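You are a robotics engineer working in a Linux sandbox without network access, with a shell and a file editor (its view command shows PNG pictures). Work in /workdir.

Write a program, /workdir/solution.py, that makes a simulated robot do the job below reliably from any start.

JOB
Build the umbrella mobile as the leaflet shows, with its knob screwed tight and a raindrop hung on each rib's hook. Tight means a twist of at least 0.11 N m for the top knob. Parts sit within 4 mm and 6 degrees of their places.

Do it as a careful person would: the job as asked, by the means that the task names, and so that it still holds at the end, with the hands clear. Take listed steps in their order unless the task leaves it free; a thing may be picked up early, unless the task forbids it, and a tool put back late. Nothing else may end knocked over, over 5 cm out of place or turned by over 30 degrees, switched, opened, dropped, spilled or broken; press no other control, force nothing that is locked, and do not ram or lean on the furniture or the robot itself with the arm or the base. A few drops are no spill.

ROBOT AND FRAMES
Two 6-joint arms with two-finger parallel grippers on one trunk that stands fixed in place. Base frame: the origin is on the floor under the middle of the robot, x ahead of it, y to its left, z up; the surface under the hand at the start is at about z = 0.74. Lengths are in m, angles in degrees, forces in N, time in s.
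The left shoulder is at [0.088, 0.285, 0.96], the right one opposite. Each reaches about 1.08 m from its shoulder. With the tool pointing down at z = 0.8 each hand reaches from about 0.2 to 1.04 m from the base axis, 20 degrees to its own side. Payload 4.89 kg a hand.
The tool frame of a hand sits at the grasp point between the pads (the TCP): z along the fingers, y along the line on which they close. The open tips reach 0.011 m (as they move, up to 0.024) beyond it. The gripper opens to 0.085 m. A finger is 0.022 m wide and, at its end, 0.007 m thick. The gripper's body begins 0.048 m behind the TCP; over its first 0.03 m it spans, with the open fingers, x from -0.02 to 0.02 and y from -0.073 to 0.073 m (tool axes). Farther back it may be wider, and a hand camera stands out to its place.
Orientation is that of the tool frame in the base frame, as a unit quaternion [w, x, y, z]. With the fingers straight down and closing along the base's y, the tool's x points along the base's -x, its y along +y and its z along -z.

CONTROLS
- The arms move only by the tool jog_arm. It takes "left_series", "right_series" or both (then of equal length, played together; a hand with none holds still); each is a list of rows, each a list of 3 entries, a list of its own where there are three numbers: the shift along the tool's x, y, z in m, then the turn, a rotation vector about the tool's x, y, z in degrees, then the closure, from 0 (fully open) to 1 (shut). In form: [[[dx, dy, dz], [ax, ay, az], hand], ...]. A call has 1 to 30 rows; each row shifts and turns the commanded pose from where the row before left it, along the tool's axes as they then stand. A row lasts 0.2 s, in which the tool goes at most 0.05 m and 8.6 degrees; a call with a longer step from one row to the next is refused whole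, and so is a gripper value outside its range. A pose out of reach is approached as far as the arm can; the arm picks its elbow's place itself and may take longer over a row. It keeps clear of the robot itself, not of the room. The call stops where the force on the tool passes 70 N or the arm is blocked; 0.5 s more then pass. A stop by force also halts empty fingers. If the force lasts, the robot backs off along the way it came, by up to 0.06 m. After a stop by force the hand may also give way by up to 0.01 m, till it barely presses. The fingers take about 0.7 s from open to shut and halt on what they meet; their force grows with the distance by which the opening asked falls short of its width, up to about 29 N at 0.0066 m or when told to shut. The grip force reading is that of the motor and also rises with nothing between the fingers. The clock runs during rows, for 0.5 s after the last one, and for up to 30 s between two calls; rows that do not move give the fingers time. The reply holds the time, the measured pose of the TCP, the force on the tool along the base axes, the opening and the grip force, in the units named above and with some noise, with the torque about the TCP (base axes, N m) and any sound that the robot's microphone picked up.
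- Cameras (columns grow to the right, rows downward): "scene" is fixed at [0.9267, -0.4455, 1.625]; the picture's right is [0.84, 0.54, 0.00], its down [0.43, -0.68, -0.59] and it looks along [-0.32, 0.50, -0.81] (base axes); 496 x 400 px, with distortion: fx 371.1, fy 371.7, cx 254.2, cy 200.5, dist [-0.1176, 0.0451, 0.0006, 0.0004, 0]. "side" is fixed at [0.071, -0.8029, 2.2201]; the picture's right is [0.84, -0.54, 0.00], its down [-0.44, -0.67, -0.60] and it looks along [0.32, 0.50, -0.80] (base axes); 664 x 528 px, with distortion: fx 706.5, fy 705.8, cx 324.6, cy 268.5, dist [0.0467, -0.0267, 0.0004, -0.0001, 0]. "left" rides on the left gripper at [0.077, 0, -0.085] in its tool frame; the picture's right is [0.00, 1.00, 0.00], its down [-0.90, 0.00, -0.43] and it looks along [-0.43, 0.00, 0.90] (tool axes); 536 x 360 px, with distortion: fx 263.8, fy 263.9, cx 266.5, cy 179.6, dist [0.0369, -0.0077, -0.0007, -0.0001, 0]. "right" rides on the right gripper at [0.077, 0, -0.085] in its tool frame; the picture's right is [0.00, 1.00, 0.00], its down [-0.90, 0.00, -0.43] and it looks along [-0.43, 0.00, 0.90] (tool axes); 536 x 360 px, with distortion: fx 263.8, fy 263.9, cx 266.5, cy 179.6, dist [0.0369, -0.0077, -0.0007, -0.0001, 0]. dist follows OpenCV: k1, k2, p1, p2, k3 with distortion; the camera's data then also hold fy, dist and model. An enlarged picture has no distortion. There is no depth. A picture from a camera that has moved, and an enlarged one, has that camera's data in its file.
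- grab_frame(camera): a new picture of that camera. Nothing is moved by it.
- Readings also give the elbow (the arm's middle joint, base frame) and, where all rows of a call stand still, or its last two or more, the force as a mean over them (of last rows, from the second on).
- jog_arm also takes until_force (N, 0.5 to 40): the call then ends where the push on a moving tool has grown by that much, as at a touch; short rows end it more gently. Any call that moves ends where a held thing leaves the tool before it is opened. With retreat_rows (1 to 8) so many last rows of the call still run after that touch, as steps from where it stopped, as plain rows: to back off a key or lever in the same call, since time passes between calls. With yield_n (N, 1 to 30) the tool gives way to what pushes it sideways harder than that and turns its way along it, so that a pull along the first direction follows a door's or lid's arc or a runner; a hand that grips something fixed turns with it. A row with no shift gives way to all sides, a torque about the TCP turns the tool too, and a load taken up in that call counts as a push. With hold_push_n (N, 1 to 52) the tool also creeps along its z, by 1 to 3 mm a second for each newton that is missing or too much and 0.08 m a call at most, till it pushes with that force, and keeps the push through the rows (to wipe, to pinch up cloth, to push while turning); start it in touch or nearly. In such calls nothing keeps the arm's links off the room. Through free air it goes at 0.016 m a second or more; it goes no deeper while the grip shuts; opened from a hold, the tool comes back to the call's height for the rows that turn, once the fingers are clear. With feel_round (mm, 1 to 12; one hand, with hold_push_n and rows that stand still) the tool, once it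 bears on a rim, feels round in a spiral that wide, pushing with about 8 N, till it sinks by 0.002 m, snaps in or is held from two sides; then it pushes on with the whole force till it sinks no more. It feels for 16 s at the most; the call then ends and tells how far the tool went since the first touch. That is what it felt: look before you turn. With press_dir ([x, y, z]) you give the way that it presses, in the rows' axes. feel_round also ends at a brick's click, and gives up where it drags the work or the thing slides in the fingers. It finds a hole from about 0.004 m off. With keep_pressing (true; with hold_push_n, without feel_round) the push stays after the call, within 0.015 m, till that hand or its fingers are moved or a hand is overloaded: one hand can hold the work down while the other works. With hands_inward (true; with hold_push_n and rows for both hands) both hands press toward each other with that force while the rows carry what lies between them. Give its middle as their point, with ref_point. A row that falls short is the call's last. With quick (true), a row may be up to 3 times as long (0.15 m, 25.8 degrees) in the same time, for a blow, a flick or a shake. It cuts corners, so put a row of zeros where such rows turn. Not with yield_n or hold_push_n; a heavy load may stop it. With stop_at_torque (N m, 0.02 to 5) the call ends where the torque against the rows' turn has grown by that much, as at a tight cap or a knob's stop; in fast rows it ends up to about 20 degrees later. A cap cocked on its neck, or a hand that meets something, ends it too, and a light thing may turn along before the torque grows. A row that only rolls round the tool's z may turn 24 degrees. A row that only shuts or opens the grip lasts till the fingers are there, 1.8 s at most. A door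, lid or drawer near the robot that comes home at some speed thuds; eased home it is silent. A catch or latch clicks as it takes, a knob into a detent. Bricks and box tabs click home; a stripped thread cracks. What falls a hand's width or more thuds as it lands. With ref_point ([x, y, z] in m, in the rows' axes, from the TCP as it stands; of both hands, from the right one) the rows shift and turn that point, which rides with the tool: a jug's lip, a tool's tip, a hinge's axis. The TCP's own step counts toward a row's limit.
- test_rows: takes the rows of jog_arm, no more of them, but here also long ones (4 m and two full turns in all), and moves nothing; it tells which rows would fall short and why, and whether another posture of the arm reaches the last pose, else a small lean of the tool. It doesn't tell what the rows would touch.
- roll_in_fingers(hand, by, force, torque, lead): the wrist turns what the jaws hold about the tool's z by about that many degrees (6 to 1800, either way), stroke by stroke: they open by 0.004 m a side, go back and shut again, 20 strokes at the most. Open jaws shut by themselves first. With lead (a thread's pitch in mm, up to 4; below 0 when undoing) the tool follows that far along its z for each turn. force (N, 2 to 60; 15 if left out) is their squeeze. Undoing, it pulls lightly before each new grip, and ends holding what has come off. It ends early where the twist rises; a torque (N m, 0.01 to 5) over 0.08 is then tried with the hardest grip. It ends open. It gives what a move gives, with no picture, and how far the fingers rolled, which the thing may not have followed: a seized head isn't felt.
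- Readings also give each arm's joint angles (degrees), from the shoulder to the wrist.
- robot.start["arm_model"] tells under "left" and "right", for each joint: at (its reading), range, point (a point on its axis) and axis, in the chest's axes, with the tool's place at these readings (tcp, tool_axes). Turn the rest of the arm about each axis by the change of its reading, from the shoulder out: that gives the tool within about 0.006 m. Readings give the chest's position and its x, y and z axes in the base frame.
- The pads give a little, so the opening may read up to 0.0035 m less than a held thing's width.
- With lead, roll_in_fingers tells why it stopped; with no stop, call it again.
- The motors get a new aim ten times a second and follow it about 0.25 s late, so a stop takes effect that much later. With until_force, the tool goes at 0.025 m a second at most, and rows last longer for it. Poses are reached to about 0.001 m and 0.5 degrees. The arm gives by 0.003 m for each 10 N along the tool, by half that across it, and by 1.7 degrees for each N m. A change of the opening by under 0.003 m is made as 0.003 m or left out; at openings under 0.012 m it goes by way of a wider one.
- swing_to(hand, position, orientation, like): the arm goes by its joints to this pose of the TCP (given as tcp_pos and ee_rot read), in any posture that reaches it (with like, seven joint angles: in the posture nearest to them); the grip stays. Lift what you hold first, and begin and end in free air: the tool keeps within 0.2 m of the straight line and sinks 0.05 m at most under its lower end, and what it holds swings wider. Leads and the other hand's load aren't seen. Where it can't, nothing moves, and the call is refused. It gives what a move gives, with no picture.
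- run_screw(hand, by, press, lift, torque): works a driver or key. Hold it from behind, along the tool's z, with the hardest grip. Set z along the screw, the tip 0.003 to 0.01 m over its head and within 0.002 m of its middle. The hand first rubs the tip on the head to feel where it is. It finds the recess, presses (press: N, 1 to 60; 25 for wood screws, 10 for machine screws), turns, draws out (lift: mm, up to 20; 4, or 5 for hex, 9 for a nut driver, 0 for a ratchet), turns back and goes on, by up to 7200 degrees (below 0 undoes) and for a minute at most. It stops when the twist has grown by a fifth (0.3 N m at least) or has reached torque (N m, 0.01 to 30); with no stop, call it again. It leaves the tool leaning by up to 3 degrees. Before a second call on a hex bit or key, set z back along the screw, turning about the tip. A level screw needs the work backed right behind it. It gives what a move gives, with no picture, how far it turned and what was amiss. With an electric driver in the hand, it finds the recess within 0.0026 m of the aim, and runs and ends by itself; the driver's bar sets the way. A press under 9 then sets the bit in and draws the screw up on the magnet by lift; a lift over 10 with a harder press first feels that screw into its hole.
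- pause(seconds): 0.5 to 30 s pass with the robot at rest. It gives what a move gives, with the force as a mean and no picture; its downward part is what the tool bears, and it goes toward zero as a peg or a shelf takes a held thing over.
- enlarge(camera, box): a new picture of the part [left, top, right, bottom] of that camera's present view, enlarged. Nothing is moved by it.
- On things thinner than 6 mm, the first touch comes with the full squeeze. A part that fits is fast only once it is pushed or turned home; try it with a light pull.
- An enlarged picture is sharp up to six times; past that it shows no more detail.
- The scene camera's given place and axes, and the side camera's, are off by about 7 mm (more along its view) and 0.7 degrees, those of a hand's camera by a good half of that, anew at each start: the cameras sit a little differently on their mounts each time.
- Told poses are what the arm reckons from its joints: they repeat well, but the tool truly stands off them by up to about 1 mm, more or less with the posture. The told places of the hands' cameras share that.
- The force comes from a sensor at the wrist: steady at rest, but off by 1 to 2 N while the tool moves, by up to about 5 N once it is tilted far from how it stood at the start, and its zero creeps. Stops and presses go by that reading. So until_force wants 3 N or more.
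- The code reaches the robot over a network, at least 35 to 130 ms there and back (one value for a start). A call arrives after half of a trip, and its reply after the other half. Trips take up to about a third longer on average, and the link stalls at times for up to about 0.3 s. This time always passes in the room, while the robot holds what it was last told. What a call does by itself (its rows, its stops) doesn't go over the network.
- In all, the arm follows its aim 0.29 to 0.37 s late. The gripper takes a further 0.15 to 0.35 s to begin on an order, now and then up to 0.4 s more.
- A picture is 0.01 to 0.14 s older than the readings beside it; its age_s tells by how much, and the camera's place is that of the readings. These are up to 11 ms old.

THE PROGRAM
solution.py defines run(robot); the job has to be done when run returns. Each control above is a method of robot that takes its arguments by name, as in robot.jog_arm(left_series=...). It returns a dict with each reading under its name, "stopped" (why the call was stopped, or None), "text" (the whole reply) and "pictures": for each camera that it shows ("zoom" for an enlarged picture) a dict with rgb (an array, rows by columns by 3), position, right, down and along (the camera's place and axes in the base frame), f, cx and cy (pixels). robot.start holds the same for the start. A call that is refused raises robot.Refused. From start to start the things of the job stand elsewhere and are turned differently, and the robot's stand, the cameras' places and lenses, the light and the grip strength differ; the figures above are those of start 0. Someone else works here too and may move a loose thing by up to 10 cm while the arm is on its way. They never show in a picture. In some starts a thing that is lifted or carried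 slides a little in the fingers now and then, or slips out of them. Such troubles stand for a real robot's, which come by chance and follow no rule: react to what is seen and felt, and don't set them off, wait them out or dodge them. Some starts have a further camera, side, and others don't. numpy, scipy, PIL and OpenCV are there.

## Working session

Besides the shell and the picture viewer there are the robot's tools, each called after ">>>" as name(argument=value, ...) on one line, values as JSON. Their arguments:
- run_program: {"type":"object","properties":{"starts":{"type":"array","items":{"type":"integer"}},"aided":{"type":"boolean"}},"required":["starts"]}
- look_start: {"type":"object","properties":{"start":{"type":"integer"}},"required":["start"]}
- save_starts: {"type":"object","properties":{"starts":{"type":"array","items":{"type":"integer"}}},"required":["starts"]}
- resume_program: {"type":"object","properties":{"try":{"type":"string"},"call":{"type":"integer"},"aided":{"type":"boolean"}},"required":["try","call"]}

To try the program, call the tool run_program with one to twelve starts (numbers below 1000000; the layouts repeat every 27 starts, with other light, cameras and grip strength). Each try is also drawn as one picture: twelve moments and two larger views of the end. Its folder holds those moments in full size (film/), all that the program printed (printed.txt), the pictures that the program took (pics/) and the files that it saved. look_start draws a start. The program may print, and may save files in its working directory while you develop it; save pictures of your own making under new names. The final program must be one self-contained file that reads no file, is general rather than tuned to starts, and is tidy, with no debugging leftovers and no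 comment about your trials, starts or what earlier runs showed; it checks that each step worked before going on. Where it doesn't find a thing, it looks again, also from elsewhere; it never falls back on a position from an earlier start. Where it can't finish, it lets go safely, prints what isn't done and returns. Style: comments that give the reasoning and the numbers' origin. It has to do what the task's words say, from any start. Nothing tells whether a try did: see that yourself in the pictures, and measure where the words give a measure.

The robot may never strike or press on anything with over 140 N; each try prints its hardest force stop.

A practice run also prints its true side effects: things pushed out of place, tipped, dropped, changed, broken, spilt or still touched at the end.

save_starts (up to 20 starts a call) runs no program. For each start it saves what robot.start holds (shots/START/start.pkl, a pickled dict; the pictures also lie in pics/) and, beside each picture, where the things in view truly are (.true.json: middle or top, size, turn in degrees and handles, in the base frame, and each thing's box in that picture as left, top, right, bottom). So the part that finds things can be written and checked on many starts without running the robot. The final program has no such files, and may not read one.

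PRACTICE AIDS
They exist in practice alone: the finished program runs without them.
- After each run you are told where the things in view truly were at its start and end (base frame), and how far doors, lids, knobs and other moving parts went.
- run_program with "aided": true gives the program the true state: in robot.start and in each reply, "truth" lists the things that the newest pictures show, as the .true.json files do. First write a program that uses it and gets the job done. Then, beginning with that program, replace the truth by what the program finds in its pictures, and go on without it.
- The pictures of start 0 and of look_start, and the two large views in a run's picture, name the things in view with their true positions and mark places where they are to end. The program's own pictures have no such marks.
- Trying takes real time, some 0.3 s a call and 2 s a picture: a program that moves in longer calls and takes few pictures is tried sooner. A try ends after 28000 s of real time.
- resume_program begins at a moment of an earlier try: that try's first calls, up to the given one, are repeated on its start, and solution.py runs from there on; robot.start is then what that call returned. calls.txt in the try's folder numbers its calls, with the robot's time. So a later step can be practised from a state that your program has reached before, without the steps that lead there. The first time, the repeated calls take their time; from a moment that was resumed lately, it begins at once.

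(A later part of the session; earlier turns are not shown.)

```bash
cd /workdir && sed -n 300,600p src/60_job.py
```

```text
        taker.trim(pose @ grip @ at(z=-50))
        if taker.feel(pose @ grip, 4) or not self.take(taker, part, pose, width, (4, 1, 3, 3, 6, 3)):
            raise Trouble(f"the other hand missed the {part}")
        giver.load = None
        giver.set_fingers(giver.width + 10)
        giver.move(giver.aim @ at(z=-90), stride=15)
        taker.exit = None
        self.park(giver)

    def put_down(self, arm, lean=LEVEL):
        """Lays what the hand holds on the emptiest piece of the table, to be sought and gripped anew."""
        self.park(self.other(arm))
        furniture, part = self.furniture(), arm.load
        # The table is sure to be there as far as the things on it reach toward the robot, and a little farther.
        spots = np.mgrid[-0.03:0.25:0.02, -0.05:0.46:0.02].reshape(2, -1).T * (1, arm.side) + (furniture[:, 0].min(), 0)
        space = np.minimum(cdist(spots, furniture[::20, :2]).min(1), 0.12) - 0.1 * np.abs(spots[:, 1]) + 0.1 * spots[:, 0]
        held = DOWN @ lean
        lowest = carry(held, np.r_[carry(part.pose, part.kind.solid), [(0, 0, fingertips(0) * MM)]])[:, 2].min()
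        hand = gripper_points(arm.width)[::10]
        for spot in spots[np.argsort(-space)]:
            goals = [upright([*spot, self.table - lowest], yaw) @ held for yaw in range(0, 360, 30)]
            goals = [T for T in goals if self.approachable(arm, T, furniture)]
            if goals:
                break
        goal = max(goals, key=lambda T: cdist(carry(T, hand), furniture[::20]).min() - abs(arm.roll(T)) / 10000)
        log("put down", place(goal) * 1000, as_nudge(lean)[3:], space.max())  # DEV
        arm.travel(raised(goal, 45), self.high)
        arm.feel(raised(goal, -10), 4, 1.5)
        arm.move(raised(arm.aim, 1.5))
        arm.let_go("lost")
        arm.set_fingers(min(arm.width + 20, 85))
        arm.withdraw(self.high)

    def find_bore(self, arm):
        """The way, in the tool's axes, that the bore of the knob in the fingers faces.

        It is sought from four sides between the pads, as a dark spot in a ring of the knob's
        colour. Where it shows from none, a pad covers it.
        """
        watcher, middle = self.other(arm), shift(*carry(arm.load.pose, KNOB.solid.mean(0)))
        point = np.array([0.5, 0.08 * arm.side, self.high + 0.08])
        # The bore's mouth is rounded, and its dark part begins 9 mm from the knob's middle.
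        frames = Rotation.random(3000, random_state=self.rng).as_matrix()
        ways, marks = frames[:, :, 2], stack((ngon(4, 1.8), 9), (ngon(12, 6), 9)) * MM @ frames.transpose(0, 2, 1)
        darkness = np.zeros(len(ways))
        for hand, yaw, pitch in ((arm, 0, 0), (watcher, -90, 45), (watcher, 90, 20), (watcher, 90, -65)):
            arm.travel(upright(point, -yaw * arm.side) @ DOWN @ turn(y=pitch) @ inv(middle), self.high)
            watcher.travel(sighting(point, 0.28, 90 * arm.side, 5), self.high)
            view = hand.look(point[None], 25)
            T, _ = refit([view], [BALL], arm.pose @ middle, (2, 2, 2, 0, 0, 0), (6, 4))
            colours = view.under(view.rgb, carry(T, marks))
            light, facing = tint(colours)[..., 2], ways @ unit(carry(inv(T), place(view.pose))) > 0.5
            ringed = GREEN.member(colours[:, 4:]).mean(1) > 0.8
            here = (light[:, 4:].min(1) - light[:, :4].mean(1)) * facing * ringed
            log("bore?", hand.name, yaw, pitch, _, unit(carry(inv(T), place(view.pose))), here.max(), ways[here.argmax()])  # DEV
            darkness = np.maximum(darkness, here)
        self.park(arm)
        # The bore shows darker by a quarter or more than all that is round it; nothing else on the knob does.
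        spot = (darkness > max(0.6 * darkness.max(), 0.25)) & (ways @ ways[darkness.argmax()] > 0.9)
        return unit(ways[spot].mean(0)) if spot.any() else np.array([0.0, 1.0, 0.0])

    def right_knob(self, arm, knob):
        """Makes sure that a gathered knob is held bore downward; else sets it down nearer to upright.

        It is too small for two hands at once. Let go within 25 degrees of upright, it rocks back on its underside.
        """
        way, middle = self.find_bore(arm), KNOB.solid.mean(0)
        log("bore", way, -knob.pose[:3, 2])  # DEV
        if workable(KNOB, inv(knob.pose)) and -knob.pose[:3, 2] @ way > np.cos(np.radians(16)):
            knob.play = (4, 0, 4, 0, 1, 0)
            return
        knob.pose = framed(carry(knob.pose, middle), np.cross(way, self.rng.normal(size=3)), -way) @ shift(*-middle)
        # The hand may lean by 45 degrees before its camera nears the table, and sideways by 25 before a finger does.
        pitch, roll = np.degrees([np.arctan2(way[0], way[2]), np.arcsin(way[1])]) * (abs(way[1]) < 0.9)
        self.put_down(arm, turn(x=np.clip(roll, -25, 25)) @ turn(y=-np.clip(pitch, -45, 45)))
        log("left", knob.pose[:3, 2])  # DEV
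        if knob.pose[2, 2] > np.cos(np.radians(25)):
            knob.pose = upright(carry(knob.pose, middle) - middle, 0)
        raise Trouble("the knob was not held bore downward")

    # -- Building it in ---------------------------------------------------------

    def seat(self, arm, part, site):
        """Lowers the part by feel till it is home. Where it meets the rim, it tries round about."""
        kind, goal = part.kind, site @ inv(part.pose)
        # The openings are bevelled and about 1.7 mm wider than what goes in, so steps of 1.1 mm find them.
        ring = [(x, y, 0, 0, 0, 0) for x, y in ((1.1, 0), (-1.1, 0), (0, 1.1), (0, -1.1))]
        tries = [np.zeros(6)] + ring
        if part.jams:
            tries += [(0, 0, 0, 0, 0, a) for a in (8, -8, 16, -16, 23, -23, 30) if kind in (MAST, HUB)]
            tries += [(x, y, 0, 0, 0, 0) for x, y in ngon(8, 2.2)]
        # The knob comes to rest on the first turn of the thread, about 5 mm short of its seat.
        home, height = 7 if kind is KNOB else min(kind.depth, 18) / 3, kind.depth + 18
        for offset in tries:
            aim = site @ nudge(offset) @ inv(part.pose)
            arm.trim(raised(aim, height), place(part.pose))
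            for force in (6, 12):
                touched = arm.feel(at_height(arm.aim, goal[2, 3] - 9 * MM), force)
                short = (arm.pose[2, 3] - goal[2, 3]) / MM
                log("felt", part, force, offset, touched, as_nudge(inv(goal) @ arm.pose)[:3] * (1, 1, -1), arm.force)  # DEV
                if not 2.2 < short < kind.depth / 2 or kind is KNOB:
                    break
            if not touched or short > kind.depth + 5:
                break
            if short < home:
                return
            height = min(short + 8, kind.depth + 3)
            arm.move(raised(arm.aim, height - short))
        part.jams += 1
        raise Trouble(f"the {part} did not go home")

    def insert(self, arm, part):
        kind, grip = part.kind, inv(part.pose)
        site = self.best_site(arm, part, grip)[1]
        if part.frame == "top" and kind is not HUB:
            self.sight_top(arm)
            arm.move(at_height(self.where["top"] @ site @ grip, self.high))
        else:
            over = raised(self.where["base"] @ site @ grip, kind.depth + 36)
            self.bring(arm, over)
            arm.move(over)
            self.follow(arm, "base")
        site = self.where[part.frame] @ site
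        self.seat(arm, part, site)
        # The knob stays in the fingers for turning if they are in line with its axis.
        if kind is not KNOB or np.any(np.abs(as_nudge(inv(DOWN) @ grip)[:2]) > 2) or grip[2, 2] > -0.997:
            arm.let_go("placed")
            arm.set_fingers(kind.width + 10)
            arm.withdraw(self.high)

    def hang(self, arm, part):
        """Threads the drop's hole over the hook's lip from outside, and sets it down on the hook."""
        grip = inv(part.pose)
        site = self.best_site(arm, part, grip)[1]
        rib = self.site(part) @ inv(ON_HOOK)
        out = rib[:3, 0] * 22 * MM
        # Lifted by 7 mm, the hole clears the lip by 3 mm or more all round.
        arm.travel(shift(*out) @ raised(self.where["top"] @ site @ grip, 75), self.high)
        arm.feel(raised(arm.aim, -68), 4, 5)
        views = [hand.look(carry(rib, RIB.solid)) for hand in self.arms]
        new, shares = refit(views, RIB.models, rib, (2, 2, 2, 0.5, 2, 3))
        log("rib", as_nudge(inv(rib) @ new), shares.ravel())  # DEV
        if shares.max() < 0.25:
            self.moved(arm, "base")
        goal = shift(*place(new @ at(103.5, 0, -21)) - place(rib @ at(103.5, 0, -21))) @ self.where["top"] @ site @ grip
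        arm.trim(shift(*out) @ raised(goal, 7))
        arm.exit = [1.3 * out]
        if arm.feel(raised(goal, 7), 3):
            raise Trouble(f"the {part} did not pass over its hook")
        arm.exit = None
        arm.move(raised(goal, 0.8), stride=3)
        arm.let_go("placed")
        arm.set_fingers(10)
        arm.withdraw(self.high)

    def tighten(self, arm, knob):
        """Screws the knob down till the twist is reached, then sets the mast straight again."""
        if arm.load:
            arm.let_go("placed")
        else:
            self.watch(self.other(arm))
            arm.set_fingers(opening_for(KNOB.width), now=False)
            arm.travel(at_height(upright(place(self.site(knob)), 0) @ DOWN @ at(-77), self.high), self.high)
            self.sight_top(arm)
            goal = min((self.site(knob) @ at(z=4) @ grip for grip in KNOB.grips if grip[2, 2] < -0.999), key=lambda T: abs(arm.roll(T)))
            arm.move(at_height(goal, self.high))
            arm.trim(raised(goal, 35))
            if arm.feel(goal, 5):
                raise Trouble("the fingers met something over the knob")
        # The thread's pitch is 1 mm, and a call makes about three turns of the six that are needed.
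        for _ in range(5):
            reply = self.robot.roll_in_fingers(hand=arm.name, by=1800, force=20, torque=TIGHT, lead=1.0)
            arm.read(reply)
            arm.aim, arm.closure = arm.pose, 1 - arm.width / 85
            log("rolled", reply["text"][-100:], (arm.pose[2, 3] - self.site(knob)[2, 3]) / MM)  # DEV
            if reply["stopped"]:
                break
        if "torque asked for" not in (reply["stopped"] or ""):
            knob.state, knob.pose = "loose", raised(self.site(knob), 5)
            raise Trouble(f"the knob has not come tight ({reply['stopped'] or 'it keeps turning'})")
        # Tightening turns the mast through the play of its socket. Turning it back takes next to no
        # twist; the move ends at under half of the knob's, so that the knob cannot come loose.
        for again in (True, True, False):
            self.sight_top(arm)
            off = np.abs(as_nudge(inv(self.where["base"]) @ self.where["top"])[3:])
            if not again or np.all(off < (0.4, 0.4, 1.2)):
                break
            back = self.where["base"] @ inv(self.where["top"])
            arm.set_fingers(0)
            arm.jog(arm.line(arm.aim, back @ arm.aim, 0.5), stop_at_torque=0.4 * TIGHT)
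            arm.set_fingers(opening_for(KNOB.width))
        arm.withdraw(self.high)

    def mount(self, part):
        """Takes a part from whatever state it is in to being built in and seen there."""
        if part.state == "lost":
            self.locate(part)
        if part.state == "stored":
            self.pick(part)
        elif part.state == "loose":
            self.gather(part)
            if part.kind is KNOB:
                self.right_knob(self.left if self.left.load else self.right, part)
        arm = self.right if part.holder == "tray" else self.left
        if part.state == "held":
            for _ in range(4):
                arm = self.left if self.left.load else self.right
                grip = inv(part.pose)
                self.inspect(arm, part, self.where[part.frame] @ self.best_site(arm, part, grip)[1] @ grip)
                if workable(part.kind, inv(part.pose)) and self.best_site(arm, part, inv(part.pose))[0] < 100:
                    break
                if part.kind is KNOB:
                    self.put_down(arm)
                    raise Trouble("the knob has slid in the fingers")
                self.hand_over(arm, part)
            else:
                raise Trouble(f"the {part} is still not held the right way up")
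            self.hang(arm, part) if part.kind is DROP else self.insert(arm, part)
        if part.state != "built":
            self.watch(self.other(arm))
            if part.kind is KNOB:
                self.tighten(arm, part)
            self.confirm(arm, part)

    def persist(self, step, *parts, patience=TRIES):
        """Runs a step, and after any trouble backs both hands off and runs it again.

        Once the patience has run out, a part that is astray is left for later.
        """
        self.attempt = 0
        while self.attempt < TRIES:
            try:
                for arm in self.arms:
                    arm.withdraw(self.high)
                if self.attempt >= patience and parts[0].state == "lost":
                    return None
                return step(*parts)
            except (Trouble, self.robot.Refused) as trouble:
                print(f"Trouble: {trouble}.")
                log("TROUBLE", trouble)  # DEV
                self.attempt += 4 if isinstance(trouble, Unseen) else 1
        raise Trouble("one step has failed again and again")

    def build(self):
        if not self.where:  # DEV
            self.persist(self.survey)  # DEV
        #F self.persist(self.survey)
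        # A part that has fallen among its fellows is easier to see and to get at once they are gone.
        for group in [list(group) for _, group in groupby(self.parts, lambda part: part.kind.name)]:
            for patience in (3, TRIES):
                for part in group:
                    if part.state != "built":
                        checkpoint(self, part)  # DEV
                        self.persist(self.mount, part, patience=patience)
        # What the knob does not clamp could have been knocked since, so it is looked at once more.
        for part in self.built(DROP) + self.built(DUCK) + self.built(SPLASH):
            part.state = "placed"
            checkpoint(self, part)  # DEV
            self.persist(self.mount, part)

    def finish(self):
        """Lays down whatever is still held and takes both hands away."""
        for arm in self.arms:
            if arm.load:
                self.put_down(arm)
        for arm in self.arms:
            self.park(arm)


def run(robot):
    job = Job(robot)
    restore(job)  # DEV
    for step in (job.build, lambda: job.persist(job.finish)):
        try:
            step()
        except Trouble as trouble:
            print(f"Giving up: {trouble}.")
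    missing = [str(part) for part in job.parts if part.state != "built"]
    print("Not built in: " + ", ".join(missing) if missing else "The mobile is built and its knob is tight.")
```

```bash
cd /workdir && sed -n 95,152p src/50_bench.py; cat dev/bench.py; cat dev/tools.py; cat dev/hooks.py; cat dev/chaos.py
```

```text
    def vantages(self, arm, point, dip):
        """The poses, all round a point and at about the height of travel, from which the hand can look at it."""
        distance = max((self.high + 0.075 - point[2]) / np.sin(np.radians(dip)), 0.25)
        poses = [sighting(point, distance, heading, dip) for heading in range(-150, 151, 15)]
        return [T for T in poses if self.free(arm, T)]

    # -- The boards -----------------------------------------------------------

    def note(self, name, T):
        if name == "base":
            self.where["top"] = T @ inv(self.where["base"]) @ self.where["top"] if "top" in self.where else T
        self.where[name] = T

    def find(self, arm, name, anew=False):
        """Seeks a board in wide pictures: over the middle of the table, then nearer, then farther."""
        board, known = BOARDS[name], self.where.get(name)
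        level = self.table + board.height * MM
        # Tray and rack are told from their half-turned selves by their contents, which dwindle.
        yaws = range(0, 360, 5) if known is None or name == "base" else yaw_of(known) + np.arange(-40, 41, 5)
        if not arm.load:
            arm.set_fingers(85, now=False)
        for x in (0.7, 0.5, 0.9):
            spot = np.array([x, (0.04 if name == "base" else 0.2) * arm.side, self.table])
            arm.travel(sighting(spot, 0.52, 0, 70), self.high)
            view = arm.look()
            # What stands on the base hides its shape from the search, so there the outline picks the yaw.
            guesses = search(view, board.patches, level, spot, 0.45, 0.004, yaws)[:None if name == "base" else 1]
            T, share = max((refit([view], [board.outline], T, (9, 9, 9, 0, 0, 4), (12, 6, 3, 2))
                            for T in guesses + [known] * (known is not None)), key=lambda fit: fit[1].min())
            log("find", name, x, share, P(T))  # DEV
            if share.min() > 0.35:
                if name == "rack":
                    self.find_wall(view, spot)
                if known is None or anew or np.any(gap(known, at_height(T, level)) > (4, 2)):
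                    self.note(name, at_height(T, level))
                return
        raise Trouble(f"the {name} is not to be seen")

    def find_wall(self, view, spot):
        """The wall begins where the table's colour ends, left of the spot that is in the middle of the view."""
        strip = np.moveaxis(np.mgrid[-0.2:0.05:0.01, 0.3:0.55:0.005, 0:1], 0, -1)[:, :, 0] + spot
        tints = np.median(tint(view.under(view.rgb, strip))[..., :2], axis=0)
        self.wall = strip[0, 1 + np.argmax(np.linalg.norm(tints[2:] - tints[:-2], axis=1)), 1]
        log("wall", self.wall)  # DEV

    def follow(self, arm, name, rough=False):
        """Measures a board's place again from where the hand is, just before it is needed.

        Rough is for a camera whose mount is not yet known, which may put the board a centimetre off.
        """
        outline, T = BOARDS[name].outline, self.where[name]
        # The upper and lower edges of tray and rack look alike, and may show as little as 4 mm apart.
        reaches = (16, 12, 8, 4, 2, 1)[0 if rough else 2:] if name == "base" else (2.5, 1.5, 1)
        spread = (9, 9, 9, 1, 1, 3) if rough else (4, 4, 0.5, 0, 0, 2)
        new, share = refit([arm.look(carry(T, outline.points))], [outline], T, spread, reaches)
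        log("follow", name, as_nudge(inv(T) @ new), share)  # DEV
        # From this near, 40 % or more of the base's outline is in view, and 20 % or more of the others'.
# dev/bench.py [regex]: re-runs recognise on all wide searches whose true answer became known later
exec(open('/workdir/dev/tools.py').read())
import re
from multiprocessing import Pool
def cases():
    out=[]
    for f in sorted(glob.glob('/workdir/runs/02[1-9]_*/log.txt')+glob.glob('/workdir/runs/03*_*/log.txt')):
        run=f.split('/')[-2].replace('_start',':'); pend={}; best={}
        for l in open(f):
            m=re.match(r'c\d+ p(\d+) t\d+ (locate|closer) ([a-z]+(?: \d)?) \[(.*?)\] (\S+) (None|\[.*\])',l)
            if m:
                part=m.group(3); spot=np.array(m.group(4).split(),float)
                if m.group(2)=='locate': pend.setdefault(part,[]).append((int(m.group(1)),spot,float(m.group(5))))
                elif m.group(6)!='None' and float(m.group(5))>max(0.35,best.get(part,(0,))[0]):
                    best[part]=float(m.group(5)),np.array(m.group(6)[1:-1].split(),float),int(m.group(1))
            m=re.match(r'c\d+ p(\d+) t\d+ (gather|drag) ([a-z]+(?: \d)?)?',l)
            if m:
                for part in list(best):
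                    out+=[(run,n,part,spot,best[part][1],old,best[part][2]) for n,spot,old in pend.pop(part,[])]
                best={}
    return out
KINDS={k.name:k for k in (DUCK,SPLASH,MAST,HUB,RIB,CAP,KNOB,DROP)}
def middle(part,x): return carry(nudge(x),KINDS[part.split()[0]].solid.mean(0))
def one(c):
    run,n,part,spot,x,old,_=c
    try: views=[q(run,k) for k in (n-2,n-1,n)]
    except Exception as e: return None
    job=views[-1].job; p=[a for a in job.parts if str(a)==part][0]
    merit,T=job.recognise(p,views,spot,False)
    return merit,(999 if T is None else np.linalg.norm(carry(T,p.kind.solid.mean(0))-middle(part,x))*1000)
if __name__=='__main__':
    QUIET=True; cv2.setNumThreads(1)
    C=[c for c in cases() if np.abs(middle(c[2],c[4])-c[3])[:2].max()<0.115 and re.search(sys.argv[1] if len(sys.argv)>1 else '',c[0]+' '+c[2])]
    R=Pool(2).map(one,C); good=0
    for c,r in zip(C,R):
        if r is None: continue
        ok=r[0]>0.18 and r[1]<25; good+=ok
        if not ok: print(c[0],c[1],c[2],'old %.2f new %.2f off %.0f'%(c[5],*r))
    print(good,'of',len(C),'mean merit',np.mean([r[0]*(r[1]<25) for r in R if r]).round(3))
import json,glob,os,sys,pickle,time
from PIL import Image
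for _f in sorted(glob.glob('/workdir/src/*.py')): exec(compile(open(_f).read(),_f,'exec'))
np.set_printoptions(precision=2,suppress=True,linewidth=170)
QUIET=False
def log(*a):
    if not QUIET: print(*['%.3g'%x if isinstance(x,(float,np.floating)) else x for x in a])
def P(T): return '[%.4f %.4f %.4f yaw %.2f]' % (*place(T), yaw_of(T))
class _R:
    Refused=KeyError
    start=dict(pictures={k: dict(f=1, cx=1, cy=1, rgb=np.zeros((2, 2, 3))) for k in ('left', 'right')})
    for k in ('left', 'right'): start.update({k + '_ee_rot': [0, 0, 1, 0], k + '_tcp_pos': [0, 0, 0], k + '_force': [0, 0, 0], k + '_grip_width': 0})
def job_of(d):
    job=Job(_R()); vars(job).update(d['job']); vars(job.left).update(d['left']); vars(job.right).update(d['right'])
    for p, (state, pose, play) in zip(job.parts, d['parts']): p.state, p.pose, p.play = state, pose, play
    for a, i in zip(job.arms, d['loads']): a.load = None if i is None else job.parts[i]
    return job
def q(run,n):
    f='/workdir/runs/%s/q%03d'%(run.replace(':','_start'),int(n)); d=pickle.load(open(f+'.pkl','rb'))
    pic=dict(d['pic'],rgb=np.array(Image.open(f+'.png').convert('RGB'))); v=View(pic,np.eye(4),np.eye(4))
    v.pose=d['pose']; v.back=inv(v.pose); v.raw=pic['rgb']; v.job=job_of(d); v.part=None if d['part'] is None else v.job.parts[d['part']]
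    v.by=d['by']; v.truth=d.get('truth'); v.name='%s q%d %s %s %s'%(run,int(n),d['arm'][0],d['by'],v.part); return v
def rect(view,T,x0,x1,y0,y1,ppm,grid=5,label=10):
    """picture of plane (x,y) of frame T, mm ranges; y up"""
    xs=x0+(np.arange(int((x1-x0)*ppm))+.5)/ppm; ys=y1-(np.arange(int((y1-y0)*ppm))+.5)/ppm
    X,Y=np.meshgrid(xs,ys); P=carry(T,np.stack([X,Y,0*X],-1)*MM)
    im=cv2.remap(view.raw,view.project(P).astype(np.float32),None,cv2.INTER_CUBIC)
    if grid:
        for gx in np.arange(np.ceil(x0/grid)*grid,x1,grid):
            for gy in np.arange(np.ceil(y0/grid)*grid,y1,grid):
                cv2.circle(im,(int((gx-x0)*ppm),int((y1-gy)*ppm)),1,(255,255,255) if (gx%label or gy%label) else (0,255,255),-1)
            if gx%label==0: cv2.putText(im,'%d'%gx,(int((gx-x0)*ppm)-8,12),0,0.4,(255,0,255),1)
        for gy in np.arange(np.ceil(y0/label)*label,y1,label): cv2.putText(im,'%d'%gy,(0,int((y1-gy)*ppm)+4),0,0.4,(255,0,255),1)
    return im
def tile(ims,cols,out='/workdir/v/a.png'):
    w=max(i.shape[1] for i in ims); h=max(i.shape[0] for i in ims); rows=(len(ims)+cols-1)//cols
    W=np.zeros((h*rows,w*cols,3),np.uint8)
    for k,i in enumerate(ims): W[(k//cols)*h:(k//cols)*h+i.shape[0],(k%cols)*w:(k%cols)*w+i.shape[1]]=i
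    Image.fromarray(W).save(out)
def overlay(view,items,s=1.0,rot=True):
    im=cv2.resize(view.raw,None,fx=s,fy=s,interpolation=cv2.INTER_CUBIC)
    for T,m in items:
        Tc=inv(view.pose)@T; o=m.seen_from(place(inv(Tc)))
        for u in view.pixels(carry(Tc,o.points)):
            u=(u+.5)*s-.5
            if abs(u).max()<1e4: cv2.circle(im,(int(u[0]*16),int(u[1]*16)),12,(255,0,255),-1,cv2.LINE_AA,4)
    im=im[::-1,::-1].copy() if rot else im
    cv2.putText(im,view.name,(3,12),0,0.45,(255,255,0),1)
    return im


# ---- dev hooks ----
import json, pickle, traceback, time
from PIL import Image
np.set_printoptions(precision=2, suppress=True, linewidth=200)
_S = dict(n=0, calls=0, t=0.0, job=None, part=None)
def P(T): return '[%.4f %.4f %.4f yaw %.2f]' % (*place(T), yaw_of(T))
def log(*a):
    s = ' '.join('%.3g' % x if isinstance(x, (float, np.floating)) else str(x).replace('\n', '') for x in a)
    with open('log.txt', 'a') as f: f.write('c%d p%d t%.0f %s\n' % (_S['calls'], _S['n'], _S['t'], s))
class _Robot:
    def __init__(s, r):
        s._r = r; s.start = r.start; s.Refused = r.Refused
        if RESUME:
            s.start = dict(pictures={k: dict(f=1, cx=1, cy=1, rgb=np.zeros((2, 2, 3))) for k in ('left', 'right')})
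            for k in ('left', 'right'): s.start.update({k + '_ee_rot': [0, 0, 1, 0], k + '_tcp_pos': [0, 0, 0], k + '_force': [0, 0, 0], k + '_grip_width': 0})
    def __getattr__(s, name):
        f = getattr(s._r, name)
        def call(**k):
            r = f(**k); _S['calls'] += 1; _S['t'] = r.get('time', _S['t']); _S['last'] = r
            with open('replies.txt', 'a') as o: o.write('c%d %s %s\n%s\n' % (_S['calls'], name, {a: b for a, b in k.items() if 'series' not in a}, r['text']))
            if r.get('stopped') and 'until_force' not in k: log('STOPPED', name, r['stopped'])
            if 'heard' in r['text']: log('HEARD', r['text'][r['text'].index('heard'):][:60])
            return r
        return call
def _plain(o): return {k: v for k, v in vars(o).items() if k not in ('robot', 'left', 'right', 'arms', 'parts', 'load', 'rng')}
def _state(job):
    return dict(job=_plain(job), left=_plain(job.left), right=_plain(job.right), S={k: _S[k] for k in ('n', 'calls', 't')},
                counts=[(p.jams, p.misses) for p in job.parts], parts=[(p.state, p.pose, p.play) for p in job.parts], part=job.parts.index(_S['part']) if _S['part'] else None,
                loads=[job.parts.index(a.load) if a.load else None for a in job.arms])
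_look = Arm.look
def look(self, *a, **k):
    v = _look(self, *a, **k); pic = _S['last']['pictures']['zoom']; _S['n'] += 1
    name = 'q%03d' % _S['n']
    Image.fromarray(np.asarray(pic['rgb']).astype(np.uint8)).save(name + '.png')
    d = _state(_S['job']); d.update(pic={k: x for k, x in pic.items() if k != 'rgb'}, pose=v.pose, arm=self.name, truth=_S['last'].get('truth'),
                                    by=[f.name for f in traceback.extract_stack() if f.name[0] != '<'][-2])
    pickle.dump(d, open(name + '.pkl', 'wb'))
    return v
Arm.look = look
def checkpoint(job, part):
    _S['part'] = part
    pickle.dump(_state(job), open('state_%d.pkl' % _S['calls'], 'wb')); log('== checkpoint', part, part.state)
    if str(part) == STOP_AT: raise SystemExit
def _load(job, d):
    vars(job).update(d['job']); vars(job.left).update(d['left']); vars(job.right).update(d['right'])
    for p, (state, pose, play) in zip(job.parts, d['parts']): p.state, p.pose, p.play = state, pose, play
    for p, c in zip(job.parts, d.get('counts', [])): p.jams, p.misses = c
    for a, i in zip(job.arms, d['loads']): a.load = None if i is None else job.parts[i]
def restore(job):
    _S['job'] = job
    if RESUME:
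        d = pickle.loads(RESUME); _load(job, d); _S.update(d['S'])
_run = run
def run(robot):
    try: _run(_Robot(robot))
    except SystemExit: pass
    except Exception: log('CRASH', traceback.format_exc()); print(''.join(traceback.format_exc().splitlines(True)[-5:]))
    log('END cpu', time.process_time())
# ---- dev only: opens the fingers during a carry, to practise recovery ----
_C = dict(rng=None, left={}, done=set())
CH_KINDS = globals().get('CH_KINDS', None)
_jog = Arm.jog
def jog(self, poses, **options):
    part = self.load
    if part is None or options or part in _C['done'] or (CH_KINDS and part.kind.name not in CH_KINDS) or len(poses) < 4:
        return _jog(self, poses, **options)
    if _C['rng'] is None: _C['rng'] = np.random.default_rng(int(abs(_S['job'].where['base'][0, 3] * 1e3 + _S['job'].where['rack'][0, 3] * 1e5)) + CH_SEED)
    r = _C['rng']
    if part not in _C['left']:
        _C['left'][part] = int(r.integers(3, 12)) if r.random() < 0.45 else int(r.integers(12, 34))
        if r.random() > CH_P.get(part.kind.name, 1): _C['done'].add(part); return _jog(self, poses, **options)
    k = _C['left'][part]
    if k > len(poses):
        _C['left'][part] -= len(poses); return _jog(self, poses, **options)
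    _C['done'].add(part)
    poses = poses[:min(k + 1, 30)]; wide = 1 - min(self.width + 10, 85) / 85
    steps = [as_nudge(inv(a) @ b) for a, b in zip([self.aim] + poses, poses)]
    rows = [[(s[:3] * MM).tolist(), s[3:].tolist(), wide if i >= len(steps) - 4 else self.closure] for i, s in enumerate(steps)]
    self.read(self.robot.jog_arm(**{self.name + "_series": rows})); self.aim = self.pose; self.load = None; self.closure = wide
    self.jog([self.aim] * 2); self.set_fingers(0); self.load = part
    log('CHAOS', part, place(self.pose) * 1000)
    raise Trouble(f"the {self.let_go('lost')} has been dropped on purpose")
Arm.jog = jog
_persist = Job.persist
def persist(self, step, *parts, **k):
    import builtins
    global print
    print = lambda *a: None if 'on purpose' in a[0] else builtins.print(*a)
    return _persist(self, step, *parts, **k)
Job.persist = persist
```

```bash
cd /workdir && cat build.py dev/shares.py dev/bshow.py dev/show.py; ls runs | tail -20
```

```text
import sys,glob
a=dict(x.split('=',1) for x in sys.argv[1:] if '=' in x)
s=''.join(open(f).read() for f in sorted(glob.glob('/workdir/src/*.py')))
if 'final' in sys.argv:
    s=''.join(l for l in s.splitlines(True) if not l.rstrip().endswith('# DEV')).replace('#F ','')
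else:
    s+=open('/workdir/dev/hooks.py').read()
    s+='RESUME = %r\nSTOP_AT = %r\n'%(open(a['resume'],'rb').read() if 'resume' in a else None,a.get('stop'))
    if 'extra' in a: s+=open(a['extra']).read()
compile(s,'solution.py','exec'); open('/workdir/solution.py','w').write(s); print(len(s.splitlines()),'lines')
import glob,re,collections,numpy as np,sys
c=collections.defaultdict(list)
for f in sorted(glob.glob('runs/019_*/log.txt')+glob.glob('runs/02*_*/log.txt')+glob.glob('runs/03*_*/log.txt')):
    for l in open(f):
        m=re.search(r'p(\d+) t\d+ inspect (\w+)( \d)? \[(.*?)\] \[(.*?)\]',l)
        if m: c[m.group(2)].append((max(map(float,m.group(5).split())),f[5:8]+':'+f[14:-8],m.group(1)))
for k,v in c.items():
    v.sort(); print(k,len(v),np.percentile([x[0] for x in v],[10,25,50]).round(2),[x for x in v[:9] if x[0]<0.45])
# dev/bshow.py RUN:START n ... : views and masks of benchmark cases, true place ringed
import sys; _args=sys.argv[1:]; __name__='x'; exec(open('/workdir/dev/bench.py').read())
C={(c[0],c[1]):c for c in cases()}; ims=[]
for a in _args:
    if ':' in a: run=a; continue
    c=C[run,int(a)]; views=[q(run,k) for k in (c[1]-2,c[1]-1,c[1])]; job=views[-1].job; kind=KINDS[c[2].split()[0]]
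    row=[]
    for v in views:
        im=v.raw.copy(); m=np.uint8(np.clip(job.unexplained(v,kind),0,1)*255)[...,None].repeat(3,2); u=tuple(int(x) for x in v.project(middle(c[2],c[4])))
        for i in (im,m): cv2.circle(i,u,45,(255,0,255),1)
        row.append([cv2.resize(i[::-1,::-1],None,fx=.55,fy=.55,interpolation=cv2.INTER_AREA) for i in (im,m)])
    ims+=[r[0] for r in row]+[r[1] for r in row]
tile(ims,6)
exec(open('/workdir/dev/tools.py').read())
if __name__=='__main__' and len(sys.argv)>3:
    cols,ov=int(sys.argv[1]),sys.argv[2]; ims=[]; run=None
    for a in sys.argv[3:]:
        if ':' in a: run=a; continue
        for n in (range(int(a.split('-')[0]),int(a.split('-')[1])+1) if '-' in a else [a]):
            v=q(run,n); it=[]; j=v.job
            if 'w' in ov: it+=[(j.where[k],b.outline) for k,b in BOARDS.items() if k in j.where]
            if 'h' in ov: it+=[(a.pose@a.load.pose,m) for a in j.arms if a.load for m in a.load.kind.models]
            if 's' in ov and v.part: it+=[(j.site(v.part),m) for m in v.part.kind.models]
            ims.append(overlay(v,it,float(os.environ.get('S',1))))
    tile(ims,cols)
024_start145
024_start146
024_start147
025_start135
026_start139
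026_start142
026_start143
026_start162
027_start137
027_start138
027_start140
027_start145
027_start146
027_start147
028_start148
028_start163
028_start165
028_start168
028_start170
028_start174
```

```bash
cd /workdir && grep -n "splash" runs/028_start170/log.txt | grep -v guess | cut -c1-200 | head -40; python3 dev/shares.py; python3 dev/show.py 3 h 028:170 28-33
```

```text
35:c104 p26 t208 == checkpoint splash 1 stored
37:c110 p27 t221 gripped splash 1 4.1 4 [ 0.41 -0.14  0.37]
41:c115 p28 t230 inspect splash 1 [ 1.04  0.   -0.25 -0.   -0.15  0.  ] [0.57]
44:c121 p29 t238 felt splash 1 6 [0. 0. 0. 0. 0. 0.] True [-0.41  0.19 29.45] [0.7 0.4 1.8]
45:c121 p29 t238 TROUBLE the splash 1 did not go home
47:c128 p30 t251 inspect splash 1 [  5.81   0.    15.57  -0.   -18.82  -0.  ] [0.25]
49:c134 p31 t262 felt splash 1 6 [0. 0. 0. 0. 0. 0.] True [ 1.87 -0.49  9.53] [1.3 0.5 1.4]
50:c137 p31 t266 felt splash 1 6 (1.1, 0, 0, 0, 0, 0) True [ 3.79 -0.21  9.82] [0.1 0.4 1.1]
51:c140 p31 t271 felt splash 1 6 (-1.1, 0, 0, 0, 0, 0) True [ 1.57 -0.27  9.52] [0.1 1.5 0.7]
52:c145 p31 t277 felt splash 1 6 (0, 1.1, 0, 0, 0, 0) True [ 1.98 -0.7   9.59] [1.2 0.8 1.8]
53:c150 p31 t284 felt splash 1 6 (0, -1.1, 0, 0, 0, 0) True [ 3.99  0.78 14.19] [-0.5  1.2  2.2]
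54:c153 p31 t288 felt splash 1 6 (np.float64(2.2), np.float64(0.0), 0, 0, 0, 0) True [ 6.37  0.08 12.64] [0.7 0.4 1.5]
55:c158 p31 t294 felt splash 1 6 (np.float64(1.5556349186104048), np.float64(1.5556349186104046), 0, 0, 0, 0) True [ 5.23 -1.35 12.39] [-0.1  0.9  0.9]
56:c162 p31 t300 felt splash 1 6 (np.float64(1.3471114790620887e-16), np.float64(2.2), 0, 0, 0, 0) True [ 4.49 -2.07 13.81] [-0.5  1.1  1.3]
57:c167 p31 t306 felt splash 1 6 (np.float64(-1.5556349186104046), np.float64(1.5556349186104048), 0, 0, 0, 0) True [ 0.57 -1.41  9.34] [1.8 0.8 1.7]
58:c170 p31 t311 felt splash 1 6 (np.float64(-2.2), np.float64(2.6942229581241775e-16), 0, 0, 0, 0) True [-0.28 -0.35  9.42] [1.6 0.3 0.8]
59:c174 p31 t316 felt splash 1 6 (np.float64(-1.555634918610405), np.float64(-1.5556349186104046), 0, 0, 0, 0) True [ 3.15  1.54 14.37] [-0.3  0.7  1.6]
60:c179 p31 t322 felt splash 1 6 (np.float64(-4.0413344371862655e-16), np.float64(-2.2), 0, 0, 0, 0) True [ 5.16  2.69 13.79] [0.1 1.  1.3]
61:c183 p31 t328 felt splash 1 6 (np.float64(1.5556349186104044), np.float64(-1.555634918610405), 0, 0, 0, 0) True [ 5.35  1.77 13.3 ] [0.4 0.6 1.4]
62:c184 p31 t329 TROUBLE the splash 1 did not go home
64:c188 p32 t336 inspect splash 1 [-0.18  0.   -0.54  0.    1.64  0.  ] [0.25]
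66:c193 p33 t346 felt splash 1 6 [0. 0. 0. 0. 0. 0.] True [ 1.97 -0.38 10.33] [0.8 0.2 0.7]
67:c198 p33 t353 felt splash 1 6 (1.1, 0, 0, 0, 0, 0) True [ 3.1  -0.45 10.6 ] [0.6 1.1 0.9]
68:c202 p33 t358 felt splash 1 6 (-1.1, 0, 0, 0, 0, 0) True [0.9  0.08 9.82] [ 1.2 -0.2  1. ]
69:c207 p33 t365 felt splash 1 6 (0, 1.1, 0, 0, 0, 0) True [ 2.12 -0.21  9.76] [0.5 0.7 1.5]
70:c212 p33 t372 felt splash 1 6 (0, -1.1, 0, 0, 0, 0) True [2.43 0.68 9.87] [ 1.5 -0.4  1.5]
71:c216 p33 t377 felt splash 1 6 (np.float64(2.2), np.float64(0.0), 0, 0, 0, 0) True [ 6.21 -0.43 12.15] [-0.7  0.5  0.2]
72:c220 p33 t383 felt splash 1 6 (np.float64(1.5556349186104048), np.float64(1.5556349186104046), 0, 0, 0, 0) True [ 3.42 -1.19  9.77] [0.9 1.6 0.4]
73:c225 p33 t390 felt splash 1 6 (np.float64(1.3471114790620887e-16), np.float64(2.2), 0, 0, 0, 0) True [ 2.23 -1.92  9.51] [1.8 2.2 0.7]
74:c229 p33 t395 felt splash 1 6 (np.float64(-1.5556349186104046), np.float64(1.5556349186104048), 0, 0, 0, 0) True [ 1.61 -1.18  9.71] [-0.4  0.5  0.4]
75:c232 p33 t399 felt splash 1 6 (np.float64(-2.2), np.float64(2.6942229581241775e-16), 0, 0, 0, 0) True [ 0.16 -0.18  9.53] [1.6 0.3 0.9]
76:c236 p33 t404 felt splash 1 6 (np.float64(-1.555634918610405), np.float64(-1.5556349186104046), 0, 0, 0, 0) True [ 2.81  1.75 14.57] [0.2 1.1 1.2]
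77:c240 p33 t410 felt splash 1 6 (np.float64(-4.0413344371862655e-16), np.float64(-2.2), 0, 0, 0, 0) True [ 3.41  2.51 14.28] [0.4 1.1 1.1]
78:c245 p33 t416 felt splash 1 6 (np.float64(1.5556349186104044), np.float64(-1.555634918610405), 0, 0, 0, 0) True [ 5.49  2.05 13.32] [0.4 1.  1.1]
79:c246 p33 t417 TROUBLE the splash 1 did not go home
81:c250 p34 t424 inspect splash 1 [-0.41  0.   -0.1   0.    4.14  0.  ] [0.25]
83:c256 p35 t436 felt splash 1 6 [0. 0. 0. 0. 0. 0.] True [ 2.51 -0.37 14.06] [0.9 0.6 1.6]
84:c260 p35 t441 felt splash 1 6 (1.1, 0, 0, 0, 0, 0) True [ 3.96  0.14 14.34] [0.4 0.9 1.3]
85:c264 p35 t446 felt splash 1 6 (-1.1, 0, 0, 0, 0, 0) True [-0.27 -0.34 10.5 ] [1.  0.6 0.5]
86:c267 p35 t450 felt splash 1 6 (0, 1.1, 0, 0, 0, 0) True [ 2.52 -0.99 12.93] [-0.4  0.7 -0.1]
duck 87 [0.55 0.61 0.67] []
splash 95 [0.39 0.48 0.53] [(0.16, '028:170', '39'), (0.23, '028:170', '36'), (0.24, '028:170', '38'), (0.25, '028:170', '30'), (0.25, '028:170', '32'), (0.25, '028:170', '34'), (0.27, '020:63', '106'), (0.36, '020:65', '85'), (0.38, '019:36', '62')]
mast 40 [0.68 0.78 0.81] []
hub 37 [0.58 0.6  0.69] [(0.32, '019:58', '156')]
rib 178 [0.74 0.77 0.82] []
cap 23 [0.46 0.53 0.59] [(0.42, '028:168', '107')]
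knob 38 [0.32 0.38 0.43] [(0.26, '022:110', '102'), (0.26, '022:110', '143'), (0.31, '019:38', '75'), (0.31, '023:109', '89'), (0.32, '022:108', '141'), (0.32, '022:110', '61'), (0.34, '019:57', '77'), (0.34, '022:108', '100'), (0.37, '028:170', '609')]
drop 115 [0.57 0.62 0.65] []
```

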